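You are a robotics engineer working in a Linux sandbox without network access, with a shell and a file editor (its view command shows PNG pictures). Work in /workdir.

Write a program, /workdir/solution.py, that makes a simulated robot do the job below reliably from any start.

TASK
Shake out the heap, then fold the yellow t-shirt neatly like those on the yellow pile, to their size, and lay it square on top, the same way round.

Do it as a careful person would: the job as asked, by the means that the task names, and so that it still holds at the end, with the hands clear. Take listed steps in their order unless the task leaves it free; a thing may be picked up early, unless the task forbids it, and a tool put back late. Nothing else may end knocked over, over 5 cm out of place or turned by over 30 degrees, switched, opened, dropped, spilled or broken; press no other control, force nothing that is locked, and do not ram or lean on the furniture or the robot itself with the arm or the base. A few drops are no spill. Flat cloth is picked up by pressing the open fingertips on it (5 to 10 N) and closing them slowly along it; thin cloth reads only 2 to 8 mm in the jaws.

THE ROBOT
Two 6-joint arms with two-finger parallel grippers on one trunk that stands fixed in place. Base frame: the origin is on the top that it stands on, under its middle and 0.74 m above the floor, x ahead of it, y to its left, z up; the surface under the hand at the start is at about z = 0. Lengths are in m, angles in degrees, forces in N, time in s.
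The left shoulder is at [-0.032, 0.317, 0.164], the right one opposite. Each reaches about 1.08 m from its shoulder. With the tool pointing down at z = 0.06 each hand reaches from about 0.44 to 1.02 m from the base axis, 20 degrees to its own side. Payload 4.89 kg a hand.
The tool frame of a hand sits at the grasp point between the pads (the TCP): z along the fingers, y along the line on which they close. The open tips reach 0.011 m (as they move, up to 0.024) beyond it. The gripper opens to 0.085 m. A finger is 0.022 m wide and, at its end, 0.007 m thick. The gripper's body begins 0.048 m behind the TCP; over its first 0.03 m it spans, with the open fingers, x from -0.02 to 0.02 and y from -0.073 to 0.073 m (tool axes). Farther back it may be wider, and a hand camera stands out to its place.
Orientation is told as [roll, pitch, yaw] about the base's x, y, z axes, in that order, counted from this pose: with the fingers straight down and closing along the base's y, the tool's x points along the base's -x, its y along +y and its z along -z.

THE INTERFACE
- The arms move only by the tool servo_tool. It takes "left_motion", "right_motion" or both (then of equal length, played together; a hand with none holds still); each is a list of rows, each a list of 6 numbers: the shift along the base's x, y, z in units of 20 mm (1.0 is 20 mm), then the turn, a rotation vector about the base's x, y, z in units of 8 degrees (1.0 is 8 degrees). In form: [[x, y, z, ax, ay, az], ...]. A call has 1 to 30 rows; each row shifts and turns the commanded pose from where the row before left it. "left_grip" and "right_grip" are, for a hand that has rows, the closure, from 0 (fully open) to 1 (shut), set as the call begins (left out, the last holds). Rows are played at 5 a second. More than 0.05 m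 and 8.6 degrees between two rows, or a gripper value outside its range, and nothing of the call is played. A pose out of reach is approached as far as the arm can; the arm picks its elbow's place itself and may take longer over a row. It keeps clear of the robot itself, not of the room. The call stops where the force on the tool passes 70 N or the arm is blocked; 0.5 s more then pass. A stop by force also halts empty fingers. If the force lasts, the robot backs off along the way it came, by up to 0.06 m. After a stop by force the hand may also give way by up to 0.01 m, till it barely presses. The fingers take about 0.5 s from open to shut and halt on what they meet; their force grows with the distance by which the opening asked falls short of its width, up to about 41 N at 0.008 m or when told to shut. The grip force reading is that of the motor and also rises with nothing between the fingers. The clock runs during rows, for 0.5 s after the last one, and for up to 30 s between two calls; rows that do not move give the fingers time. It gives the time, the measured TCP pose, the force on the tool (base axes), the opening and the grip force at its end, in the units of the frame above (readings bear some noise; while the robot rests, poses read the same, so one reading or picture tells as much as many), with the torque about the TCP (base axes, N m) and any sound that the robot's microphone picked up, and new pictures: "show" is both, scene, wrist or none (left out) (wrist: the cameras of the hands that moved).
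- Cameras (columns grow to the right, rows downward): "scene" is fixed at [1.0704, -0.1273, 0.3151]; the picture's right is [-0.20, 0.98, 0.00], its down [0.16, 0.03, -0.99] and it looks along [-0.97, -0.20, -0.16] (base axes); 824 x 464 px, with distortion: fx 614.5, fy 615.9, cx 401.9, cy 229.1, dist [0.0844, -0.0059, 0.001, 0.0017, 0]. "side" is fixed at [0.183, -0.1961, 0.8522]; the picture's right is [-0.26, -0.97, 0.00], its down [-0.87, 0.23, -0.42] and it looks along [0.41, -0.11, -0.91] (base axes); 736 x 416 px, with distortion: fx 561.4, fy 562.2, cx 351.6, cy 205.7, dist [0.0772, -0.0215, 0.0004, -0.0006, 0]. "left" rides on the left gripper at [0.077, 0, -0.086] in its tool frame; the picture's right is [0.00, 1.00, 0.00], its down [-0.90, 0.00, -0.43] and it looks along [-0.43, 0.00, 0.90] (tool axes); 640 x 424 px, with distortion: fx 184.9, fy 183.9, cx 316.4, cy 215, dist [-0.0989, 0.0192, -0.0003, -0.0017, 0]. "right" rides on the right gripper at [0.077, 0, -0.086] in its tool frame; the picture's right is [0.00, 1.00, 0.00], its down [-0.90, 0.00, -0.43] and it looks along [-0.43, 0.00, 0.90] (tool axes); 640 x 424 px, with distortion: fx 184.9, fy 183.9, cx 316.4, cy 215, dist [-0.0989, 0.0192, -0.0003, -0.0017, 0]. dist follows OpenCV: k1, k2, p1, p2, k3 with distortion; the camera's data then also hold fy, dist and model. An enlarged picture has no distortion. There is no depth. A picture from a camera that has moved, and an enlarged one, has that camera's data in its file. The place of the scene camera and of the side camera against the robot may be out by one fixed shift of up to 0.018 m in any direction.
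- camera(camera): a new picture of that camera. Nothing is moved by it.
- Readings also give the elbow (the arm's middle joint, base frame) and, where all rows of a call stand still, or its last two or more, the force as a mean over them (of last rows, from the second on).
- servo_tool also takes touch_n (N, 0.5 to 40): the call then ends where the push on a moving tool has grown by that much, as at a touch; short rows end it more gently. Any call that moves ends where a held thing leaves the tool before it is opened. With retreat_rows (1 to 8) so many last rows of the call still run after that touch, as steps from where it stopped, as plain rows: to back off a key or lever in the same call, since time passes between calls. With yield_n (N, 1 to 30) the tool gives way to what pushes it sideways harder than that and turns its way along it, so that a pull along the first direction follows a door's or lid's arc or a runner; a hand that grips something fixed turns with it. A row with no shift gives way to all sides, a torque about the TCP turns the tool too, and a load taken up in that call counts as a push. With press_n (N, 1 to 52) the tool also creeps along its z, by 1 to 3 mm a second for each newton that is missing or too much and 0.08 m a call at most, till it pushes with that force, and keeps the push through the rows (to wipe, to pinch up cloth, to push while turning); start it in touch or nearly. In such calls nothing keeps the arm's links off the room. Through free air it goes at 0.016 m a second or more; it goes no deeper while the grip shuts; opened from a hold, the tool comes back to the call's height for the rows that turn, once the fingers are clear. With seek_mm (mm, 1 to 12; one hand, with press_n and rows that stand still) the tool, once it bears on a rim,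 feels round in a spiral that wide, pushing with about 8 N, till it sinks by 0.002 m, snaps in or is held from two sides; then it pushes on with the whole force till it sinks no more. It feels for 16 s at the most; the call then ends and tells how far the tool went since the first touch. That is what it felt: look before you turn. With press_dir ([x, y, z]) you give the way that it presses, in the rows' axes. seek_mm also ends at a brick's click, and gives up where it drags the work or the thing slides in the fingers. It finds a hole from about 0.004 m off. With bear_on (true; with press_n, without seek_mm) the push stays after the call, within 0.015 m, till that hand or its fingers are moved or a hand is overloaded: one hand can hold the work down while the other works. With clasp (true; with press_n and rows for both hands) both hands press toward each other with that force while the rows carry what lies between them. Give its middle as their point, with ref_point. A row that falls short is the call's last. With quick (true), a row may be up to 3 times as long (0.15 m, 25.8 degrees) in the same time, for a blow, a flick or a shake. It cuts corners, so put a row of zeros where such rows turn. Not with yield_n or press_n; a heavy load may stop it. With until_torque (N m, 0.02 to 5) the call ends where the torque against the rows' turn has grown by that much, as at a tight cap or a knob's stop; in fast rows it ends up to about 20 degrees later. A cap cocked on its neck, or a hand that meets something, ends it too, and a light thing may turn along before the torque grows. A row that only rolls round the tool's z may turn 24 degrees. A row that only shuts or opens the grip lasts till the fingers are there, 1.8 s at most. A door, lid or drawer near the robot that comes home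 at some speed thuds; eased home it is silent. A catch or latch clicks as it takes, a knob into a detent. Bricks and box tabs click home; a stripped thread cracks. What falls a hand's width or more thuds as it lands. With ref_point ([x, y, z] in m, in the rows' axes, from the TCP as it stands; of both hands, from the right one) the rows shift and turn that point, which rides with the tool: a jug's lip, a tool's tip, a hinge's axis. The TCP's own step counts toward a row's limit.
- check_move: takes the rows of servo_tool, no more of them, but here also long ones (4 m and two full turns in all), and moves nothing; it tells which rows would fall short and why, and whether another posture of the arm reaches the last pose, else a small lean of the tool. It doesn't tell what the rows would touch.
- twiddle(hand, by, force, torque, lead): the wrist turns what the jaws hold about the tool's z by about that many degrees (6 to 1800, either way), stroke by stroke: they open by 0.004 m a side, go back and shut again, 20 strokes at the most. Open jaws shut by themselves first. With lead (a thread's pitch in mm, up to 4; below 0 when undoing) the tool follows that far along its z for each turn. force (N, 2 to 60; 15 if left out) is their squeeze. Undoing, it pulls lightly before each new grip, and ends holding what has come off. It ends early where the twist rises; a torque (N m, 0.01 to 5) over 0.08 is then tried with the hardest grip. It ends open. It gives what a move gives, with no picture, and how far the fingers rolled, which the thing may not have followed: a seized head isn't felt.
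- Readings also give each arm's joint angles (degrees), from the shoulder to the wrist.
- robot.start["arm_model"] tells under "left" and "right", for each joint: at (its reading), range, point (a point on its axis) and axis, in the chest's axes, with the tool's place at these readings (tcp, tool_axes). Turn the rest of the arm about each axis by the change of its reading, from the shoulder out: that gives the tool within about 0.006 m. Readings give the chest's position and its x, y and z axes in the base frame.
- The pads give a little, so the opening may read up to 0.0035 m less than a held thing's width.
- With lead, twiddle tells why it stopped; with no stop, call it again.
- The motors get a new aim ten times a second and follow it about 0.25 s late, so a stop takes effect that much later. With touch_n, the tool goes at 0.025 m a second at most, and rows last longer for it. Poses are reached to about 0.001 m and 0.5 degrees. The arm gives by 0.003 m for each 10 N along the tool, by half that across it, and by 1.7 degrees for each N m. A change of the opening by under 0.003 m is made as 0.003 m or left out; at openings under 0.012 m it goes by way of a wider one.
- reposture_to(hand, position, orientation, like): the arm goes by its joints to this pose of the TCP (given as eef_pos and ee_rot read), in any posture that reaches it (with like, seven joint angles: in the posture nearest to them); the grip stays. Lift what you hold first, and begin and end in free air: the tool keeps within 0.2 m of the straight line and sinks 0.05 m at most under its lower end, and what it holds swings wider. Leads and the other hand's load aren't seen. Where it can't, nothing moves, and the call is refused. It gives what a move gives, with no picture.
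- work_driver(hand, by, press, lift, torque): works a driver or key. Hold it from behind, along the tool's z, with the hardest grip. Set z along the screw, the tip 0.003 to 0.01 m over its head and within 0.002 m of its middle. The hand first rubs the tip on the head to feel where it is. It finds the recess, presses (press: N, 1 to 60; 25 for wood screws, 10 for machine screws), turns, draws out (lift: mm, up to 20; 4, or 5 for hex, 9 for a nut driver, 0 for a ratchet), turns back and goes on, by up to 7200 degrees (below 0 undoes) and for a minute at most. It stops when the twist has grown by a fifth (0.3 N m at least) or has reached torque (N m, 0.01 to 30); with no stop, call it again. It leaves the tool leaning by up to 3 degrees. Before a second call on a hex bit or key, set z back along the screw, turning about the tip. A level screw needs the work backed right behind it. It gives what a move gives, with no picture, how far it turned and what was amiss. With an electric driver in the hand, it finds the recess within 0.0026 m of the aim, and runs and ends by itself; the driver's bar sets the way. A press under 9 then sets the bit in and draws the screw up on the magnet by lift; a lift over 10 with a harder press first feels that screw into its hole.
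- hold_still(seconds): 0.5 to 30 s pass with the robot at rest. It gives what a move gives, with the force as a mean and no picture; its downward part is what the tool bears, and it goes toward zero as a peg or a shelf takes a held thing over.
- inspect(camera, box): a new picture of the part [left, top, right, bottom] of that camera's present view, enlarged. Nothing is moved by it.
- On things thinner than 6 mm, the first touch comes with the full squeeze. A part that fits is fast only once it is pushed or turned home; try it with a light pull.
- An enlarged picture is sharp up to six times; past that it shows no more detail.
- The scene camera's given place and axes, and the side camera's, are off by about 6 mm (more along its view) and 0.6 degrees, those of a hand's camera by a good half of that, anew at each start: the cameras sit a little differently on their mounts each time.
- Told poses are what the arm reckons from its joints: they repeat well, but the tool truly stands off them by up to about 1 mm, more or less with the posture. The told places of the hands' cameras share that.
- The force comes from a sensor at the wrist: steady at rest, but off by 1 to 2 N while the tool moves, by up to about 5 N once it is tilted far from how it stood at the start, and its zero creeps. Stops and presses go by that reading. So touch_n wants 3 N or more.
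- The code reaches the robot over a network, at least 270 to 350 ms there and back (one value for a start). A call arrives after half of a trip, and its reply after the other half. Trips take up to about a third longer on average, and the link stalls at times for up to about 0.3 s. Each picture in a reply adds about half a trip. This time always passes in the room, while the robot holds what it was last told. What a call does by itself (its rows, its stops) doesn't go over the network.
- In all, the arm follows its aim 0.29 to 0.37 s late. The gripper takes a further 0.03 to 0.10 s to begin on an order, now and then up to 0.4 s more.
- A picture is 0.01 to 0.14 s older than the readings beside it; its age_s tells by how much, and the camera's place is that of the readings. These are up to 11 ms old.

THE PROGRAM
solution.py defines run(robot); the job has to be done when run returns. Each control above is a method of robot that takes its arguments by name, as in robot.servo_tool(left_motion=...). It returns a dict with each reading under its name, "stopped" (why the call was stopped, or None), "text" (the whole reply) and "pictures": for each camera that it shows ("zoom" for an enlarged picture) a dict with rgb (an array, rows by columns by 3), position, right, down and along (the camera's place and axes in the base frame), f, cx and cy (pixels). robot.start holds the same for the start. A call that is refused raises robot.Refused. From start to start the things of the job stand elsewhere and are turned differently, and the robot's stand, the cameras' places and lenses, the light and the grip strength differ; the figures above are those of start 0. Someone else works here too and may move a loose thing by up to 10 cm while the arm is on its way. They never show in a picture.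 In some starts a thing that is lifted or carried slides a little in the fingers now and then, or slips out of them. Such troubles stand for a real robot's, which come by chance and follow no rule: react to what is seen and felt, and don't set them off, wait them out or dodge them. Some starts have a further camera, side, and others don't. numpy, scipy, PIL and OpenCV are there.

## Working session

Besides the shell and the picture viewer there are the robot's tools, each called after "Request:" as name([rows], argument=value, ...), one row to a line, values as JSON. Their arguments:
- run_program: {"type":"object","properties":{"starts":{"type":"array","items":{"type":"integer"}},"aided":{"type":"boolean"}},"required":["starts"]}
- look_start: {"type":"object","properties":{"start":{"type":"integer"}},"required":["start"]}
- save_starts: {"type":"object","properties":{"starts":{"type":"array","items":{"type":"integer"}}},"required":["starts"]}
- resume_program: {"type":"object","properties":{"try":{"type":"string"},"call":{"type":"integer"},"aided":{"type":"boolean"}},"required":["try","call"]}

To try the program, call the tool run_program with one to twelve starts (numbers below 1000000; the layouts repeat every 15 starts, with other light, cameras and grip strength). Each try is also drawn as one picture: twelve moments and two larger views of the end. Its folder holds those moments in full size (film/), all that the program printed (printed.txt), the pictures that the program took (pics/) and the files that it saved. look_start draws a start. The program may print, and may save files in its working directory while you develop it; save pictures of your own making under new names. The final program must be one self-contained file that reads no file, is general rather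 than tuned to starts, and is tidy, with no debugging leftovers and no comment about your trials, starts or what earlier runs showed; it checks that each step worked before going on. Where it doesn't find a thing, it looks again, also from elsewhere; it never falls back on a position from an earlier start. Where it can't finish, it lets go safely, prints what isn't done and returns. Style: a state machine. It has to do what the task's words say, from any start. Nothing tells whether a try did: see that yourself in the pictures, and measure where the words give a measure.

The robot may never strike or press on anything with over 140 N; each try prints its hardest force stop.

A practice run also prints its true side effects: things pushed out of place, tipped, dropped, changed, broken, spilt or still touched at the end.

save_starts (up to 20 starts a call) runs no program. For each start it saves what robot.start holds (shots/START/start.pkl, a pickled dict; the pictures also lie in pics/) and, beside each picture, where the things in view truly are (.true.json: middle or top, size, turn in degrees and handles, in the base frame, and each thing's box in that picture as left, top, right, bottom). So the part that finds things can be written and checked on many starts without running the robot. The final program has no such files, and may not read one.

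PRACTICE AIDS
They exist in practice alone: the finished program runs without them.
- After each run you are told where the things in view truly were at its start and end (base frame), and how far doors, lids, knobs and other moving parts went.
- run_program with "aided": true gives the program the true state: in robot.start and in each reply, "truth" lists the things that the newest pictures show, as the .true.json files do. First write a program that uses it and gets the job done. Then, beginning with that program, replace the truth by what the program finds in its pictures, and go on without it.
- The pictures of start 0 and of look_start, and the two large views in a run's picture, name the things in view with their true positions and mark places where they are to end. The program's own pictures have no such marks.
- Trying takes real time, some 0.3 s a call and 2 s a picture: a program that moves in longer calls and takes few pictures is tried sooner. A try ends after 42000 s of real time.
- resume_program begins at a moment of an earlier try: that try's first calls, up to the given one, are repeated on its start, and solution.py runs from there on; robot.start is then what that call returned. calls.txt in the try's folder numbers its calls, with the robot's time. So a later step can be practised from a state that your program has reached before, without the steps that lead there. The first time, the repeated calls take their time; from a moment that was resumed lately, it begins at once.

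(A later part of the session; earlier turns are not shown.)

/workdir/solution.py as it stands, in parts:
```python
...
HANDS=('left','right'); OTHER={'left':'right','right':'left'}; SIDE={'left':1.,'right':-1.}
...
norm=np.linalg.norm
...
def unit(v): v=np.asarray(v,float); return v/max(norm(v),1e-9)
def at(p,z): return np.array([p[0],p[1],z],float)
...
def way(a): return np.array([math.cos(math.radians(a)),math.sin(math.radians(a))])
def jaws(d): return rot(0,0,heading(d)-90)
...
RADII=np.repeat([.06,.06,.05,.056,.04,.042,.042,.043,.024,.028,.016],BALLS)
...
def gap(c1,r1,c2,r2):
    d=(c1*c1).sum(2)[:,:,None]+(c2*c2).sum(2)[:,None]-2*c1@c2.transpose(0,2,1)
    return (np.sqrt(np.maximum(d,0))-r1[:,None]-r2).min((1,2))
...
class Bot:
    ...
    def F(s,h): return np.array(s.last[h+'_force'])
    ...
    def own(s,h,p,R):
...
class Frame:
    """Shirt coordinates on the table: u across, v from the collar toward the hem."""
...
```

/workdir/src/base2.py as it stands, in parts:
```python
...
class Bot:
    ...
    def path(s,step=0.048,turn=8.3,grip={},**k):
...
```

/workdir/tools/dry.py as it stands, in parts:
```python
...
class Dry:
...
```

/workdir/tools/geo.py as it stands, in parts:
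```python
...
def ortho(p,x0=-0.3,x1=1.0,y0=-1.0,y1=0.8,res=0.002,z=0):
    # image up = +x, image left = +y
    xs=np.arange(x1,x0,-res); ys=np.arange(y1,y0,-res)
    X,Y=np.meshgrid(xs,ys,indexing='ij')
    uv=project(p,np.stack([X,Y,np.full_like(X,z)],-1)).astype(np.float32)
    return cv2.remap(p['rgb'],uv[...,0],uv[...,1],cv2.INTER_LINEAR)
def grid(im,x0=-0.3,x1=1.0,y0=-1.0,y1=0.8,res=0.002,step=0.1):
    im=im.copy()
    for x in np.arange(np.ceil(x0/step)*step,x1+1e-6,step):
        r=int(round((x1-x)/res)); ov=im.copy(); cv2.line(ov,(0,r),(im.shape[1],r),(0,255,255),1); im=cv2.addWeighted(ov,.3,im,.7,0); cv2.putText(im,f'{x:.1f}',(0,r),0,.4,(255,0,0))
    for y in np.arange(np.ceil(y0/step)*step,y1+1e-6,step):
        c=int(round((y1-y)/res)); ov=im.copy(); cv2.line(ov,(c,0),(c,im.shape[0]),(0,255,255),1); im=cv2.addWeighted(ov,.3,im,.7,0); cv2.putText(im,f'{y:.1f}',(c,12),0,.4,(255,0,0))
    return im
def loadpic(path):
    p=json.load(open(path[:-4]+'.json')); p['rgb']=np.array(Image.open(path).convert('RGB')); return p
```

Request:
run_program(starts=[15,16,17,18,19,20,21,22,23,24,25,26], aided=true)

```text
start 15: the program ran to its end; ended at 18 s after 8 calls; force stops 0; side effects: none; picture: runs/016_start15/film.png
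truly, at the start (base frame, m): yellow t-shirt middle [0.493, -0.418, 0.032], its own corners (two of the hem, then the upper outer ends) [[0.456, -0.348, 0.002], [0.493, -0.41, 0.001], [0.424, -0.504, 0.001], [0.54, -0.336, 0.001]], the middle of its top edge [0.507, -0.504, 0.005], 21% lying open
truly, at the end (base frame, m): yellow t-shirt middle [0.493, -0.418, 0.032], its own corners (two of the hem, then the upper outer ends) [[0.456, -0.348, 0.002], [0.493, -0.41, 0.001], [0.424, -0.504, 0.001], [0.54, -0.336, 0.001]], the middle of its top edge [0.507, -0.504, 0.005], 21% lying open; folded yellow t-shirt middle [0.188, 0.1, 0.031], turned 132.0 degrees; folded yellow t-shirt middle [0.181, 0.093, 0.01], turned 129.0 degrees

start 16: the program ran to its end; ended at 19 s after 8 calls; force stops 0; side effects: none; picture: runs/016_start16/film.png
truly, at the start (base frame, m): yellow t-shirt middle [0.282, 0.352, 0.032], its own corners (two of the hem, then the upper outer ends) [[0.301, 0.275, 0.001], [0.28, 0.345, 0.001], [0.37, 0.419, 0.001], [0.217, 0.284, 0.001]], the middle of its top edge [0.289, 0.439, 0.005], 21% lying open; light switch rocker middle [0.736, 0.65, 0.453], turned to 7.0 degrees (shut -7.0, open 7.0)
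truly, at the end (base frame, m): yellow t-shirt middle [0.282, 0.352, 0.032], its own corners (two of the hem, then the upper outer ends) [[0.301, 0.275, 0.001], [0.28, 0.345, 0.001], [0.37, 0.419, 0.001], [0.217, 0.284, 0.001]], the middle of its top edge [0.289, 0.439, 0.005], 21% lying open; folded yellow t-shirt middle [0.154, -0.226, 0.031], turned -109.0 degrees; folded yellow t-shirt middle [0.164, -0.223, 0.01], turned -112.0 degrees
truly, parts that move: light switch rocker turns from -7 (shut) to 7 (open) degrees: 7 at the start, 7 to 7 on the way, 7 at the end

start 17: the program ran to its end; ended at 20 s after 8 calls; force stops 0; side effects: none; picture: runs/016_start17/film.png
truly, at the start (base frame, m): yellow t-shirt middle [0.26, 0.381, 0.032], its own corners (two of the hem, then the upper outer ends) [[0.277, 0.303, 0.001], [0.258, 0.373, 0.001], [0.351, 0.444, 0.001], [0.192, 0.315, 0.001]], the middle of its top edge [0.271, 0.467, 0.005], 21% lying open
truly, at the end (base frame, m): yellow t-shirt middle [0.26, 0.381, 0.032], its own corners (two of the hem, then the upper outer ends) [[0.277, 0.303, 0.001], [0.258, 0.373, 0.001], [0.351, 0.444, 0.001], [0.192, 0.315, 0.001]], the middle of its top edge [0.271, 0.467, 0.005], 21% lying open; folded yellow t-shirt middle [0.12, -0.236, 0.031], turned -96.0 degrees; folded yellow t-shirt middle [0.13, -0.239, 0.01], turned -99.0 degrees

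start 18: the program ran to its end; ended at 19 s after 8 calls; force stops 0; side effects: none; picture: runs/016_start18/film.png
truly, at the start (base frame, m): yellow t-shirt middle [0.276, 0.382, 0.032], its own corners (two of the hem, then the upper outer ends) [[0.272, 0.303, 0.001], [0.272, 0.376, 0.001], [0.38, 0.42, 0.001], [0.193, 0.336, 0.001]], the middle of its top edge [0.308, 0.463, 0.005], 21% lying open
truly, at the end (base frame, m): yellow t-shirt middle [0.276, 0.382, 0.032], its own corners (two of the hem, then the upper outer ends) [[0.272, 0.303, 0.001], [0.272, 0.376, 0.001], [0.38, 0.42, 0.001], [0.193, 0.336, 0.001]], the middle of its top edge [0.308, 0.463, 0.005], 21% lying open; folded yellow t-shirt middle [0.135, -0.177, 0.031], turned -88.0 degrees; folded yellow t-shirt middle [0.145, -0.172, 0.01], turned -90.0 degrees

start 19: the program ran to its end; ended at 19 s after 8 calls; force stops 0; side effects: none; picture: runs/016_start19/film.png
truly, at the start (base frame, m): yellow t-shirt middle [0.269, 0.396, 0.032], its own corners (two of the hem, then the upper outer ends) [[0.261, 0.317, 0.001], [0.265, 0.39, 0.001], [0.375, 0.429, 0.001], [0.184, 0.355, 0.001]], the middle of its top edge [0.305, 0.476, 0.005], 21% lying open; folded yellow t-shirt middle [0.158, -0.193, 0.031], turned -91.0 degrees
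truly, at the end (base frame, m): yellow t-shirt middle [0.269, 0.396, 0.032], its own corners (two of the hem, then the upper outer ends) [[0.261, 0.317, 0.001], [0.265, 0.39, 0.001], [0.375, 0.429, 0.001], [0.184, 0.355, 0.001]], the middle of its top edge [0.305, 0.476, 0.005], 21% lying open; folded yellow t-shirt middle [0.158, -0.193, 0.031], turned -91.0 degrees; folded yellow t-shirt middle [0.168, -0.191, 0.01], turned -94.0 degrees

start 20: the program ran to its end; ended at 18 s after 8 calls; force stops 0; side effects: none; picture: runs/016_start20/film.png
truly, at the start (base frame, m): yellow t-shirt middle [0.409, 0.423, 0.032], its own corners (two of the hem, then the upper outer ends) [[0.413, 0.344, 0.001], [0.405, 0.416, 0.001], [0.507, 0.473, 0.001], [0.332, 0.368, 0.001]], the middle of its top edge [0.431, 0.507, 0.005], 21% lying open; light switch rocker middle [0.736, 0.7, 0.453], turned to 7.0 degrees (shut -7.0, open 7.0)
truly, at the end (base frame, m): yellow t-shirt middle [0.409, 0.423, 0.032], its own corners (two of the hem, then the upper outer ends) [[0.413, 0.344, 0.001], [0.405, 0.416, 0.001], [0.507, 0.473, 0.001], [0.332, 0.368, 0.001]], the middle of its top edge [0.431, 0.507, 0.005], 21% lying open; folded yellow t-shirt middle [0.121, -0.191, 0.031], turned -97.0 degrees; folded yellow t-shirt middle [0.131, -0.195, 0.01], turned -100.0 degrees
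truly, parts that move: light switch rocker turns from -7 (shut) to 7 (open) degrees: 7 at the start, 7 to 7 on the way, 7 at the end

start 21: the program ran to its end; ended at 19 s after 8 calls; force stops 0; side effects: none; picture: runs/016_start21/film.png
truly, at the start (base frame, m): yellow t-shirt middle [0.268, 0.384, 0.032], its own corners (two of the hem, then the upper outer ends) [[0.246, 0.308, 0.001], [0.263, 0.379, 0.001], [0.378, 0.398, 0.001], [0.177, 0.357, 0.001]], the middle of its top edge [0.318, 0.456, 0.005], 20% lying open; light switch rocker middle [0.736, 0.7, 0.453], turned to 7.0 degrees (shut -7.0, open 7.0)
truly, at the end (base frame, m): yellow t-shirt middle [0.268, 0.384, 0.032], its own corners (two of the hem, then the upper outer ends) [[0.246, 0.308, 0.001], [0.263, 0.379, 0.001], [0.378, 0.398, 0.001], [0.177, 0.357, 0.001]], the middle of its top edge [0.318, 0.456, 0.005], 20% lying open; folded yellow t-shirt middle [0.145, -0.188, 0.031], turned -76.0 degrees; folded yellow t-shirt middle [0.155, -0.176, 0.01], turned -79.0 degrees
truly, parts that move: light switch rocker turns from -7 (shut) to 7 (open) degrees: 7 at the start, 7 to 7 on the way, 7 at the end

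start 22: the program ran to its end; ended at 13 s after 4 calls; force stops 0; side effects: none; picture: runs/016_start22/film.png
truly, at the start (base frame, m): yellow t-shirt middle [0.292, 0.421, 0.032], its own corners (two of the hem, then the upper outer ends) [[0.296, 0.342, 0.001], [0.288, 0.414, 0.001], [0.39, 0.471, 0.001], [0.215, 0.366, 0.001]], the middle of its top edge [0.314, 0.505, 0.005], 21% lying open; light switch rocker middle [0.636, 0.7, 0.453], turned to 7.0 degrees (shut -7.0, open 7.0)
truly, at the end (base frame, m): yellow t-shirt middle [0.292, 0.421, 0.032], its own corners (two of the hem, then the upper outer ends) [[0.296, 0.342, 0.001], [0.288, 0.414, 0.001], [0.39, 0.471, 0.001], [0.215, 0.366, 0.001]], the middle of its top edge [0.314, 0.505, 0.005], 21% lying open
truly, parts that move: light switch rocker turns from -7 (shut) to 7 (open) degrees: 7 at the start, 7 to 7 on the way, 7 at the end

start 23: the program ran to its end; ended at 19 s after 8 calls; force stops 0; side effects: none; picture: runs/016_start23/film.png
truly, at the start (base frame, m): yellow t-shirt middle [0.275, 0.373, 0.032], its own corners (two of the hem, then the upper outer ends) [[0.29, 0.295, 0.001], [0.273, 0.366, 0.001], [0.367, 0.435, 0.001], [0.206, 0.308, 0.001]], the middle of its top edge [0.287, 0.459, 0.005], 21% lying open
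truly, at the end (base frame, m): yellow t-shirt middle [0.275, 0.373, 0.032], its own corners (two of the hem, then the upper outer ends) [[0.29, 0.295, 0.001], [0.273, 0.366, 0.001], [0.367, 0.435, 0.001], [0.206, 0.308, 0.001]], the middle of its top edge [0.287, 0.459, 0.005], 21% lying open; folded yellow t-shirt middle [0.138, -0.187, 0.031], turned -87.0 degrees; folded yellow t-shirt middle [0.149, -0.182, 0.01], turned -90.0 degrees

start 24: the program ran to its end; ended at 18 s after 8 calls; force stops 0; side effects: none; picture: runs/016_start24/film.png
truly, at the start (base frame, m): yellow t-shirt middle [0.374, 0.414, 0.032], its own corners (two of the hem, then the upper outer ends) [[0.399, 0.339, 0.001], [0.373, 0.407, 0.001], [0.457, 0.488, 0.001], [0.314, 0.341, 0.001]], the middle of its top edge [0.374, 0.502, 0.005], 21% lying open
truly, at the end (base frame, m): yellow t-shirt middle [0.374, 0.414, 0.032], its own corners (two of the hem, then the upper outer ends) [[0.399, 0.339, 0.001], [0.373, 0.407, 0.001], [0.457, 0.488, 0.001], [0.314, 0.341, 0.001]], the middle of its top edge [0.374, 0.502, 0.005], 21% lying open; folded yellow t-shirt middle [0.131, -0.193, 0.031], turned -93.0 degrees; folded yellow t-shirt middle [0.141, -0.193, 0.01], turned -96.0 degrees

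start 25: the program ran to its end; ended at 18 s after 8 calls; force stops 0; side effects: none; picture: runs/016_start25/film.png
truly, at the start (base frame, m): yellow t-shirt middle [0.375, 0.391, 0.032], its own corners (two of the hem, then the upper outer ends) [[0.36, 0.313, 0.001], [0.37, 0.385, 0.001], [0.483, 0.415, 0.001], [0.287, 0.357, 0.001]], the middle of its top edge [0.418, 0.467, 0.005], 21% lying open; light switch rocker middle [0.736, 0.7, 0.453], turned to 7.0 degrees (shut -7.0, open 7.0)
truly, at the end (base frame, m): yellow t-shirt middle [0.375, 0.391, 0.032], its own corners (two of the hem, then the upper outer ends) [[0.36, 0.313, 0.001], [0.37, 0.385, 0.001], [0.483, 0.415, 0.001], [0.287, 0.357, 0.001]], the middle of its top edge [0.418, 0.467, 0.005], 21% lying open; folded yellow t-shirt middle [0.152, -0.183, 0.031], turned -97.0 degrees; folded yellow t-shirt middle [0.162, -0.187, 0.01], turned -100.0 degrees
truly, parts that move: light switch rocker turns from -7 (shut) to 7 (open) degrees: 7 at the start, 7 to 7 on the way, 7 at the end

start 26: the program ran to its end; ended at 19 s after 8 calls; force stops 0; side effects: none; picture: runs/016_start26/film.png
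truly, at the start (base frame, m): yellow t-shirt middle [0.379, 0.36, 0.032], its own corners (two of the hem, then the upper outer ends) [[0.352, 0.286, 0.001], [0.373, 0.356, 0.001], [0.489, 0.367, 0.001], [0.286, 0.34, 0.001]], the middle of its top edge [0.433, 0.429, 0.005], 21% lying open; light switch rocker middle [0.736, 0.7, 0.453], turned to 7.0 degrees (shut -7.0, open 7.0)
truly, at the end (base frame, m): yellow t-shirt middle [0.379, 0.36, 0.032], its own corners (two of the hem, then the upper outer ends) [[0.352, 0.286, 0.001], [0.373, 0.356, 0.001], [0.489, 0.367, 0.001], [0.286, 0.34, 0.001]], the middle of its top edge [0.433, 0.429, 0.005], 21% lying open; folded yellow t-shirt middle [0.143, -0.185, 0.031], turned -84.0 degrees; folded yellow t-shirt middle [0.155, -0.176, 0.01], turned -86.0 degrees
truly, parts that move: light switch rocker turns from -7 (shut) to 7 (open) degrees: 7 at the start, 7 to 7 on the way, 7 at the end
```

Request:
run_program(starts=[27,28,29,30,32,37,45,47,52,60,67,75], aided=true)

```text
start 27: the program ran to its end; ended at 19 s after 8 calls; force stops 0; side effects: none; picture: runs/017_start27/film.png
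truly, at the start (base frame, m): yellow t-shirt middle [0.386, 0.359, 0.032], its own corners (two of the hem, then the upper outer ends) [[0.389, 0.28, 0.001], [0.382, 0.352, 0.001], [0.485, 0.407, 0.001], [0.308, 0.306, 0.001]], the middle of its top edge [0.41, 0.443, 0.005], 21% lying open
truly, at the end (base frame, m): yellow t-shirt middle [0.386, 0.359, 0.032], its own corners (two of the hem, then the upper outer ends) [[0.389, 0.28, 0.001], [0.382, 0.352, 0.001], [0.485, 0.407, 0.001], [0.308, 0.306, 0.001]], the middle of its top edge [0.41, 0.443, 0.005], 21% lying open; folded yellow t-shirt middle [0.125, -0.189, 0.031], turned -92.0 degrees; folded yellow t-shirt middle [0.135, -0.189, 0.01], turned -95.0 degrees

start 28: the program ran to its end; ended at 19 s after 8 calls; force stops 0; side effects: none; picture: runs/017_start28/film.png
truly, at the start (base frame, m): yellow t-shirt middle [0.39, 0.416, 0.032], its own corners (two of the hem, then the upper outer ends) [[0.405, 0.338, 0.001], [0.388, 0.409, 0.001], [0.482, 0.477, 0.001], [0.321, 0.351, 0.001]], the middle of its top edge [0.402, 0.502, 0.005], 20% lying open
truly, at the end (base frame, m): yellow t-shirt middle [0.39, 0.416, 0.032], its own corners (two of the hem, then the upper outer ends) [[0.405, 0.338, 0.001], [0.388, 0.409, 0.001], [0.482, 0.477, 0.001], [0.321, 0.351, 0.001]], the middle of its top edge [0.402, 0.502, 0.005], 20% lying open; folded yellow t-shirt middle [0.146, -0.188, 0.031], turned -106.0 degrees; folded yellow t-shirt middle [0.155, -0.188, 0.01], turned -108.0 degrees

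start 29: the program ran to its end; ended at 19 s after 8 calls; force stops 0; side effects: none; picture: runs/017_start29/film.png
truly, at the start (base frame, m): yellow t-shirt middle [0.323, 0.371, 0.032], its own corners (two of the hem, then the upper outer ends) [[0.317, 0.292, 0.001], [0.319, 0.365, 0.001], [0.428, 0.407, 0.001], [0.239, 0.327, 0.001]], the middle of its top edge [0.357, 0.451, 0.005], 21% lying open
truly, at the end (base frame, m): yellow t-shirt middle [0.323, 0.371, 0.032], its own corners (two of the hem, then the upper outer ends) [[0.317, 0.292, 0.001], [0.319, 0.365, 0.001], [0.428, 0.407, 0.001], [0.239, 0.327, 0.001]], the middle of its top edge [0.357, 0.451, 0.005], 21% lying open; folded yellow t-shirt middle [0.137, -0.176, 0.031], turned -91.0 degrees; folded yellow t-shirt middle [0.147, -0.173, 0.01], turned -93.0 degrees

start 30: the program ran to its end; ended at 17 s after 8 calls; force stops 0; side effects: none; picture: runs/017_start30/film.png
truly, at the start (base frame, m): yellow t-shirt middle [0.493, -0.418, 0.032], its own corners (two of the hem, then the upper outer ends) [[0.456, -0.348, 0.002], [0.493, -0.41, 0.001], [0.424, -0.504, 0.001], [0.54, -0.336, 0.001]], the middle of its top edge [0.507, -0.504, 0.005], 21% lying open; folded yellow t-shirt middle [0.188, 0.1, 0.031], turned 132.0 degrees; folded yellow t-shirt middle [0.181, 0.093, 0.01], turned 129.0 degrees
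truly, at the end (base frame, m): yellow t-shirt middle [0.493, -0.418, 0.032], its own corners (two of the hem, then the upper outer ends) [[0.456, -0.348, 0.002], [0.493, -0.41, 0.001], [0.424, -0.504, 0.001], [0.54, -0.336, 0.001]], the middle of its top edge [0.507, -0.504, 0.005], 21% lying open; folded yellow t-shirt middle [0.188, 0.1, 0.031], turned 132.0 degrees

start 32: the program ran to its end; ended at 20 s after 8 calls; force stops 0; side effects: none; picture: runs/017_start32/film.png
truly, at the start (base frame, m): yellow t-shirt middle [0.26, 0.381, 0.032], its own corners (two of the hem, then the upper outer ends) [[0.277, 0.303, 0.001], [0.258, 0.373, 0.001], [0.351, 0.444, 0.001], [0.192, 0.315, 0.001]], the middle of its top edge [0.271, 0.467, 0.005], 21% lying open; light switch rocker middle [0.736, 0.65, 0.453], turned to 7.0 degrees (shut -7.0, open 7.0)
truly, at the end (base frame, m): yellow t-shirt middle [0.26, 0.381, 0.032], its own corners (two of the hem, then the upper outer ends) [[0.277, 0.303, 0.001], [0.258, 0.373, 0.001], [0.351, 0.444, 0.001], [0.192, 0.315, 0.001]], the middle of its top edge [0.271, 0.467, 0.005], 21% lying open; folded yellow t-shirt middle [0.12, -0.236, 0.031], turned -96.0 degrees; folded yellow t-shirt middle [0.13, -0.239, 0.01], turned -99.0 degrees
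truly, parts that move: light switch rocker turns from -7 (shut) to 7 (open) degrees: 7 at the start, 7 to 7 on the way, 7 at the end

start 37: the program ran to its end; ended at 13 s after 4 calls; force stops 0; side effects: none; picture: runs/017_start37/film.png
truly, at the start (base frame, m): yellow t-shirt middle [0.292, 0.421, 0.032], its own corners (two of the hem, then the upper outer ends) [[0.296, 0.342, 0.001], [0.288, 0.414, 0.001], [0.39, 0.471, 0.001], [0.215, 0.366, 0.001]], the middle of its top edge [0.314, 0.505, 0.005], 21% lying open; light switch rocker middle [0.636, 0.7, 0.453], turned to 7.0 degrees (shut -7.0, open 7.0)
truly, at the end (base frame, m): yellow t-shirt middle [0.292, 0.421, 0.032], its own corners (two of the hem, then the upper outer ends) [[0.296, 0.342, 0.001], [0.288, 0.414, 0.001], [0.39, 0.471, 0.001], [0.215, 0.366, 0.001]], the middle of its top edge [0.314, 0.505, 0.005], 21% lying open
truly, parts that move: light switch rocker turns from -7 (shut) to 7 (open) degrees: 7 at the start, 7 to 7 on the way, 7 at the end

start 45: the program ran to its end; ended at 17 s after 8 calls; force stops 0; side effects: none; picture: runs/017_start45/film.png
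truly, at the start (base frame, m): yellow t-shirt middle [0.493, -0.418, 0.032], its own corners (two of the hem, then the upper outer ends) [[0.456, -0.348, 0.002], [0.493, -0.41, 0.001], [0.424, -0.504, 0.001], [0.54, -0.336, 0.001]], the middle of its top edge [0.507, -0.504, 0.005], 21% lying open
truly, at the end (base frame, m): yellow t-shirt middle [0.493, -0.418, 0.032], its own corners (two of the hem, then the upper outer ends) [[0.456, -0.348, 0.002], [0.493, -0.41, 0.001], [0.424, -0.504, 0.001], [0.54, -0.336, 0.001]], the middle of its top edge [0.507, -0.504, 0.005], 21% lying open; folded yellow t-shirt middle [0.188, 0.1, 0.031], turned 132.0 degrees

start 47: the program ran to its end; ended at 18 s after 8 calls; force stops 0; side effects: none; picture: runs/017_start47/film.png
truly, at the start (base frame, m): yellow t-shirt middle [0.26, 0.381, 0.032], its own corners (two of the hem, then the upper outer ends) [[0.277, 0.303, 0.001], [0.258, 0.373, 0.001], [0.351, 0.444, 0.001], [0.192, 0.315, 0.001]], the middle of its top edge [0.271, 0.467, 0.005], 21% lying open
truly, at the end (base frame, m): yellow t-shirt middle [0.26, 0.381, 0.032], its own corners (two of the hem, then the upper outer ends) [[0.277, 0.303, 0.001], [0.258, 0.373, 0.001], [0.351, 0.444, 0.001], [0.192, 0.315, 0.001]], the middle of its top edge [0.271, 0.467, 0.005], 21% lying open; folded yellow t-shirt middle [0.12, -0.236, 0.031], turned -96.0 degrees; folded yellow t-shirt middle [0.13, -0.239, 0.01], turned -99.0 degrees

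start 52: the program ran to its end; ended at 13 s after 4 calls; force stops 0; side effects: none; picture: runs/017_start52/film.png
truly, at the start (base frame, m): yellow t-shirt middle [0.292, 0.421, 0.032], its own corners (two of the hem, then the upper outer ends) [[0.296, 0.342, 0.001], [0.288, 0.414, 0.001], [0.39, 0.471, 0.001], [0.215, 0.366, 0.001]], the middle of its top edge [0.314, 0.505, 0.005], 21% lying open; light switch rocker middle [0.636, 0.7, 0.453], turned to 7.0 degrees (shut -7.0, open 7.0)
truly, at the end (base frame, m): yellow t-shirt middle [0.292, 0.421, 0.032], its own corners (two of the hem, then the upper outer ends) [[0.296, 0.342, 0.001], [0.288, 0.414, 0.001], [0.39, 0.471, 0.001], [0.215, 0.366, 0.001]], the middle of its top edge [0.314, 0.505, 0.005], 21% lying open
truly, parts that move: light switch rocker turns from -7 (shut) to 7 (open) degrees: 7 at the start, 7 to 7 on the way, 7 at the end

start 60: the program ran to its end; ended at 19 s after 8 calls; force stops 0; side effects: none; picture: runs/017_start60/film.png
truly, at the start (base frame, m): yellow t-shirt middle [0.493, -0.418, 0.032], its own corners (two of the hem, then the upper outer ends) [[0.456, -0.348, 0.002], [0.493, -0.41, 0.001], [0.424, -0.504, 0.001], [0.54, -0.336, 0.001]], the middle of its top edge [0.507, -0.504, 0.005], 21% lying open; light switch rocker middle [0.399, -0.944, 0.453], turned to 7.0 degrees (shut -7.0, open 7.0)
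truly, at the end (base frame, m): yellow t-shirt middle [0.493, -0.418, 0.032], its own corners (two of the hem, then the upper outer ends) [[0.456, -0.348, 0.002], [0.493, -0.41, 0.001], [0.424, -0.504, 0.001], [0.54, -0.336, 0.001]], the middle of its top edge [0.507, -0.504, 0.005], 21% lying open; folded yellow t-shirt middle [0.188, 0.1, 0.031], turned 132.0 degrees; folded yellow t-shirt middle [0.181, 0.093, 0.01], turned 129.0 degrees
truly, parts that move: light switch rocker turns from -7 (shut) to 7 (open) degrees: 7 at the start, 7 to 7 on the way, 7 at the end

start 67: the program ran to its end; ended at 13 s after 4 calls; force stops 0; side effects: none; picture: runs/017_start67/film.png
truly, at the start (base frame, m): yellow t-shirt middle [0.292, 0.421, 0.032], its own corners (two of the hem, then the upper outer ends) [[0.296, 0.342, 0.001], [0.288, 0.414, 0.001], [0.39, 0.471, 0.001], [0.215, 0.366, 0.001]], the middle of its top edge [0.314, 0.505, 0.005], 21% lying open; light switch rocker middle [0.636, 0.7, 0.453], turned to 7.0 degrees (shut -7.0, open 7.0)
truly, at the end (base frame, m): yellow t-shirt middle [0.292, 0.421, 0.032], its own corners (two of the hem, then the upper outer ends) [[0.296, 0.342, 0.001], [0.288, 0.414, 0.001], [0.39, 0.471, 0.001], [0.215, 0.366, 0.001]], the middle of its top edge [0.314, 0.505, 0.005], 21% lying open
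truly, parts that move: light switch rocker turns from -7 (shut) to 7 (open) degrees: 7 at the start, 7 to 7 on the way, 7 at the end

start 75: the program ran to its end; ended at 18 s after 8 calls; force stops 0; side effects: none; picture: runs/017_start75/film.png
truly, at the start (base frame, m): yellow t-shirt middle [0.493, -0.418, 0.032], its own corners (two of the hem, then the upper outer ends) [[0.456, -0.348, 0.002], [0.493, -0.41, 0.001], [0.424, -0.504, 0.001], [0.54, -0.336, 0.001]], the middle of its top edge [0.507, -0.504, 0.005], 21% lying open; light switch rocker middle [0.399, -0.944, 0.453], turned to 7.0 degrees (shut -7.0, open 7.0); folded yellow t-shirt middle [0.188, 0.1, 0.031], turned 132.0 degrees; folded yellow t-shirt middle [0.181, 0.093, 0.01], turned 129.0 degrees
truly, at the end (base frame, m): yellow t-shirt middle [0.493, -0.418, 0.032], its own corners (two of the hem, then the upper outer ends) [[0.456, -0.348, 0.002], [0.493, -0.41, 0.001], [0.424, -0.504, 0.001], [0.54, -0.336, 0.001]], the middle of its top edge [0.507, -0.504, 0.005], 21% lying open; folded yellow t-shirt middle [0.188, 0.1, 0.031], turned 132.0 degrees; folded yellow t-shirt middle [0.181, 0.093, 0.01], turned 129.0 degrees
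truly, parts that move: light switch rocker turns from -7 (shut) to 7 (open) degrees: 7 at the start, 7 to 7 on the way, 7 at the end
```

```bash
cd /workdir && cat > tools/sv.py <<'E'
import sys,glob;sys.path.insert(0,'tools')
from geo import *
d=sys.argv[1]
fs=[f for f in sorted(glob.glob(f'runs/{d}/pics/*.png')) if 'zoom' not in f and not f.split('/')[-1].startswith('000')]
L=[np.array(Image.open(f).convert('RGB').resize((480,318))) for f in fs if 'left' in f]; R=[np.array(Image.open(f).convert('RGB').resize((480,318))) for f in fs if 'right' in f]
box=(-0.6,1.1,-1.2,1.2,0.005)
O=[[grid(ortho(loadpic(f),*box),*box,step=0.2) for f in fs if k in f] for k in ('left','right')]
Image.fromarray(np.vstack([np.hstack(L),np.hstack(R),np.hstack(O[0]),np.hstack(O[1])])).save('view/o.png')
E
python3 tools/sv.py 016_start22
```

```text
(no output)
```

View /workdir/view/o.png

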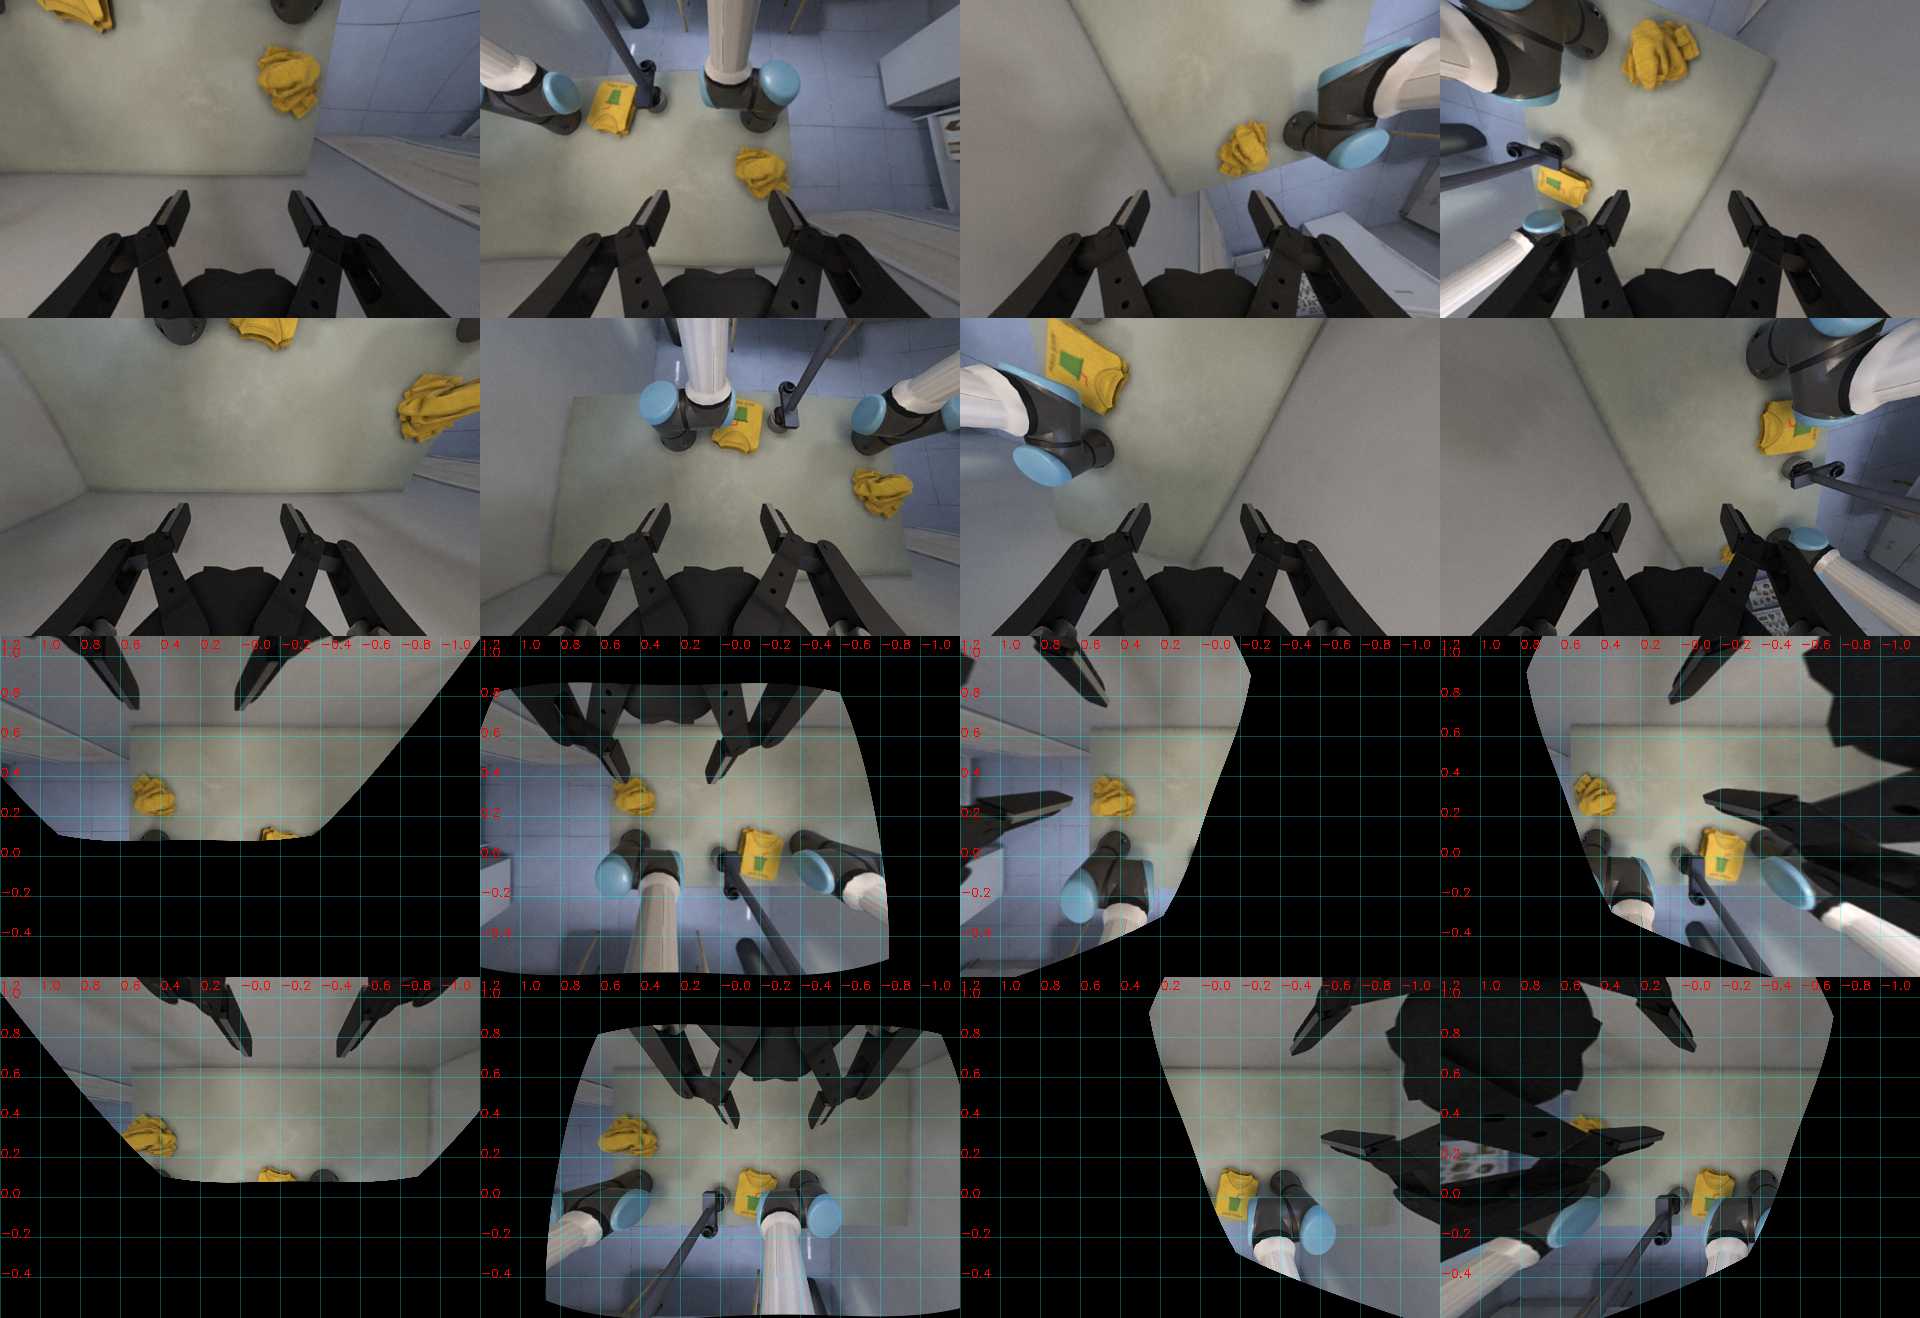

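```bash
cd /workdir
cat > /tmp/k.py <<'E'
import sys; sys.path.insert(0,'tools'); sys.path.insert(0,'.')
from dry import *
import solution as S
from solution import *
b=Bot(Dry([.4,.3,.3],[.4,-.3,.3],[[]]))
P={0:(.188,.1,132),1:(.154,-.226,-109),2:(.12,-.236,-96),3:(.135,-.177,-88),4:(.158,-.193,-91),5:(.121,-.191,-97),6:(.145,-.188,-76),7:(.03,-.16,-97),13:(.146,-.188,-106)}
LE=np.array([(a,c) for a in range(-70,71,10) for c in range(-70,71,10) if math.hypot(a,c)<72])
LM=Rot.from_rotvec(np.c_[LE,0*LE[:,0]],degrees=True).as_matrix()
def solve(pts,z,dirs):
    best=None
    for hs in (HANDS,HANDS[::-1]):
        k={};own={};size=np.tile(norm(LE,axis=1),2)
        for h,p in zip(hs,pts):
            Rs=np.concatenate([LM@jaws(f*dirs) for f in (1,-1)]); ps=at(p,z)-0.024*Rs[:,:,2]
            m,k[h],_=b.own(h,ps,Rs); own[h]=np.min(list(m.values()),0)
        a,c=(np.nonzero(own[h]>0)[0] for h in HANDS)
        if not len(a) or not len(c): continue
        i,j=np.repeat(a,len(c)),np.tile(c,len(a)); o=np.argsort(size[i]**2+size[j]**2)[:6000]; i,j=i[o],j[o]
        for s in range(0,len(i),500):
            g=gap(k['left'][i[s:s+500]],RADII,k['right'][j[s:s+500]],RADII)-0.012
            if (g>0).any():
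                t=s+np.argmax(g>0); r=(size[i[t]]**2+size[j[t]]**2,hs[0],tuple(LE[i[t]%len(LE)].tolist()),tuple(LE[j[t]%len(LE)].tolist()))
                if not best or r[0]<best[0]: best=r
                break
    return best and best[1:]
for n,(x,y,a) in P.items():
    b.walls=[(unit([-1,-1]),0.40)] if n==0 else [(np.array([1.,0]),0.64 if n==7 else 0.74)]
    pv=-way(a+90); F=Frame(np.array([x,y])-pv*0.1145,pv); print('layout',n)
    for name,v,z in (('T3 end',0.21,0.06),('T3 start',0.0,0.28),('T2 start',0.25,0.28),('T2 end',0.04,0.065)):
        print('  ',name,[solve([F(0.075,v),F(-0.075,v)],z,d) for d in (F.v,F.u)])
E
python3 /tmp/k.py
```

```text
layout 0
   T3 end [('right', (0, 0), (0, 0)), ('right', (0, 0), (0, 0))]
   T3 start [('right', (-10, 0), (-20, 0)), ('right', (-10, 0), (-20, 0))]
   T2 start [('right', (0, 0), (0, 0)), ('right', (0, 0), (0, 0))]
   T2 end [('right', (0, 0), (0, 0)), ('right', (0, 0), (0, 0))]
layout 1
   T3 end [('left', (0, 0), (-10, -30)), ('left', (0, 0), (-20, -20))]
   T3 start [('left', (0, 0), (0, 0)), ('left', (0, 0), (0, 0))]
   T2 start [('left', (0, 0), (0, 0)), ('left', (0, 0), (0, 0))]
   T2 end [('left', (-10, 0), (-20, 0)), ('left', (-10, 0), (-10, 10))]
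layout 2
   T3 end [('left', (0, 10), (-10, -30)), ('right', (-10, 40), (0, 0))]
   T3 start [('left', (0, 0), (0, 0)), ('left', (0, 0), (0, 0))]
   T2 start [('left', (0, 0), (0, 0)), ('left', (0, 0), (0, 0))]
   T2 end [('left', (-10, -10), (-20, 10)), ('left', (-10, 10), (-20, 0))]
layout 3
   T3 end [('left', (-10, 20), (-10, -10)), ('left', (0, 10), (-10, -20))]
   T3 start [('left', (0, 0), (0, 0)), ('left', (0, 0), (0, 0))]
   T2 start [('left', (0, 0), (0, 0)), ('left', (0, 0), (0, 0))]
   T2 end [('left', (0, 0), (0, 0)), ('left', (0, -10), (-10, 0))]
layout 4
   T3 end [('left', (-20, 10), (-20, -10)), ('left', (0, 10), (-20, -20))]
   T3 start [('left', (0, 0), (0, 0)), ('left', (0, 0), (0, 0))]
   T2 start [('left', (0, 0), (0, 0)), ('left', (0, 0), (0, 0))]
   T2 end [('left', (0, 0), (0, 0)), ('left', (-10, 0), (-10, 0))]
layout 5
   T3 end [('left', (10, 0), (0, -30)), ('left', (0, 10), (-10, -20))]
   T3 start [('left', (0, 0), (0, 0)), ('left', (0, 0), (0, 0))]
   T2 start [('left', (0, 0), (0, 0)), ('left', (0, 0), (0, 0))]
   T2 end [('left', (0, 10), (-10, 0)), ('left', (0, 10), (-10, 0))]
layout 6
   T3 end [('right', (0, 30), (10, 0)), ('right', (0, 30), (10, 0))]
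   T3 start [('left', (0, 0), (0, 0)), ('left', (0, 0), (0, 0))]
   T2 start [('left', (0, 0), (0, 0)), ('left', (0, 0), (0, 0))]
   T2 end [('left', (0, 0), (0, 0)), ('left', (0, 0), (0, 10))]
layout 7
   T3 end [('left', (30, 30), (0, -10)), ('left', (30, 10), (10, -10))]
   T3 start [('left', (0, 0), (0, 0)), ('left', (0, 0), (0, 0))]
   T2 start [('left', (10, 20), (10, 0)), ('left', (30, 10), (10, -10))]
   T2 end [('left', (-10, 10), (-10, -10)), ('left', (0, 0), (-10, -10))]
layout 13
   T3 end [('left', (-10, 0), (-20, -10)), ('left', (0, 0), (-10, -10))]
   T3 start [('left', (0, 0), (0, 0)), ('left', (0, 0), (0, 0))]
   T2 start [('left', (0, 0), (0, 0)), ('left', (0, 0), (0, 0))]
   T2 end [('left', (-10, 0), (-10, 0)), ('left', (0, 0), (0, 10))]
```

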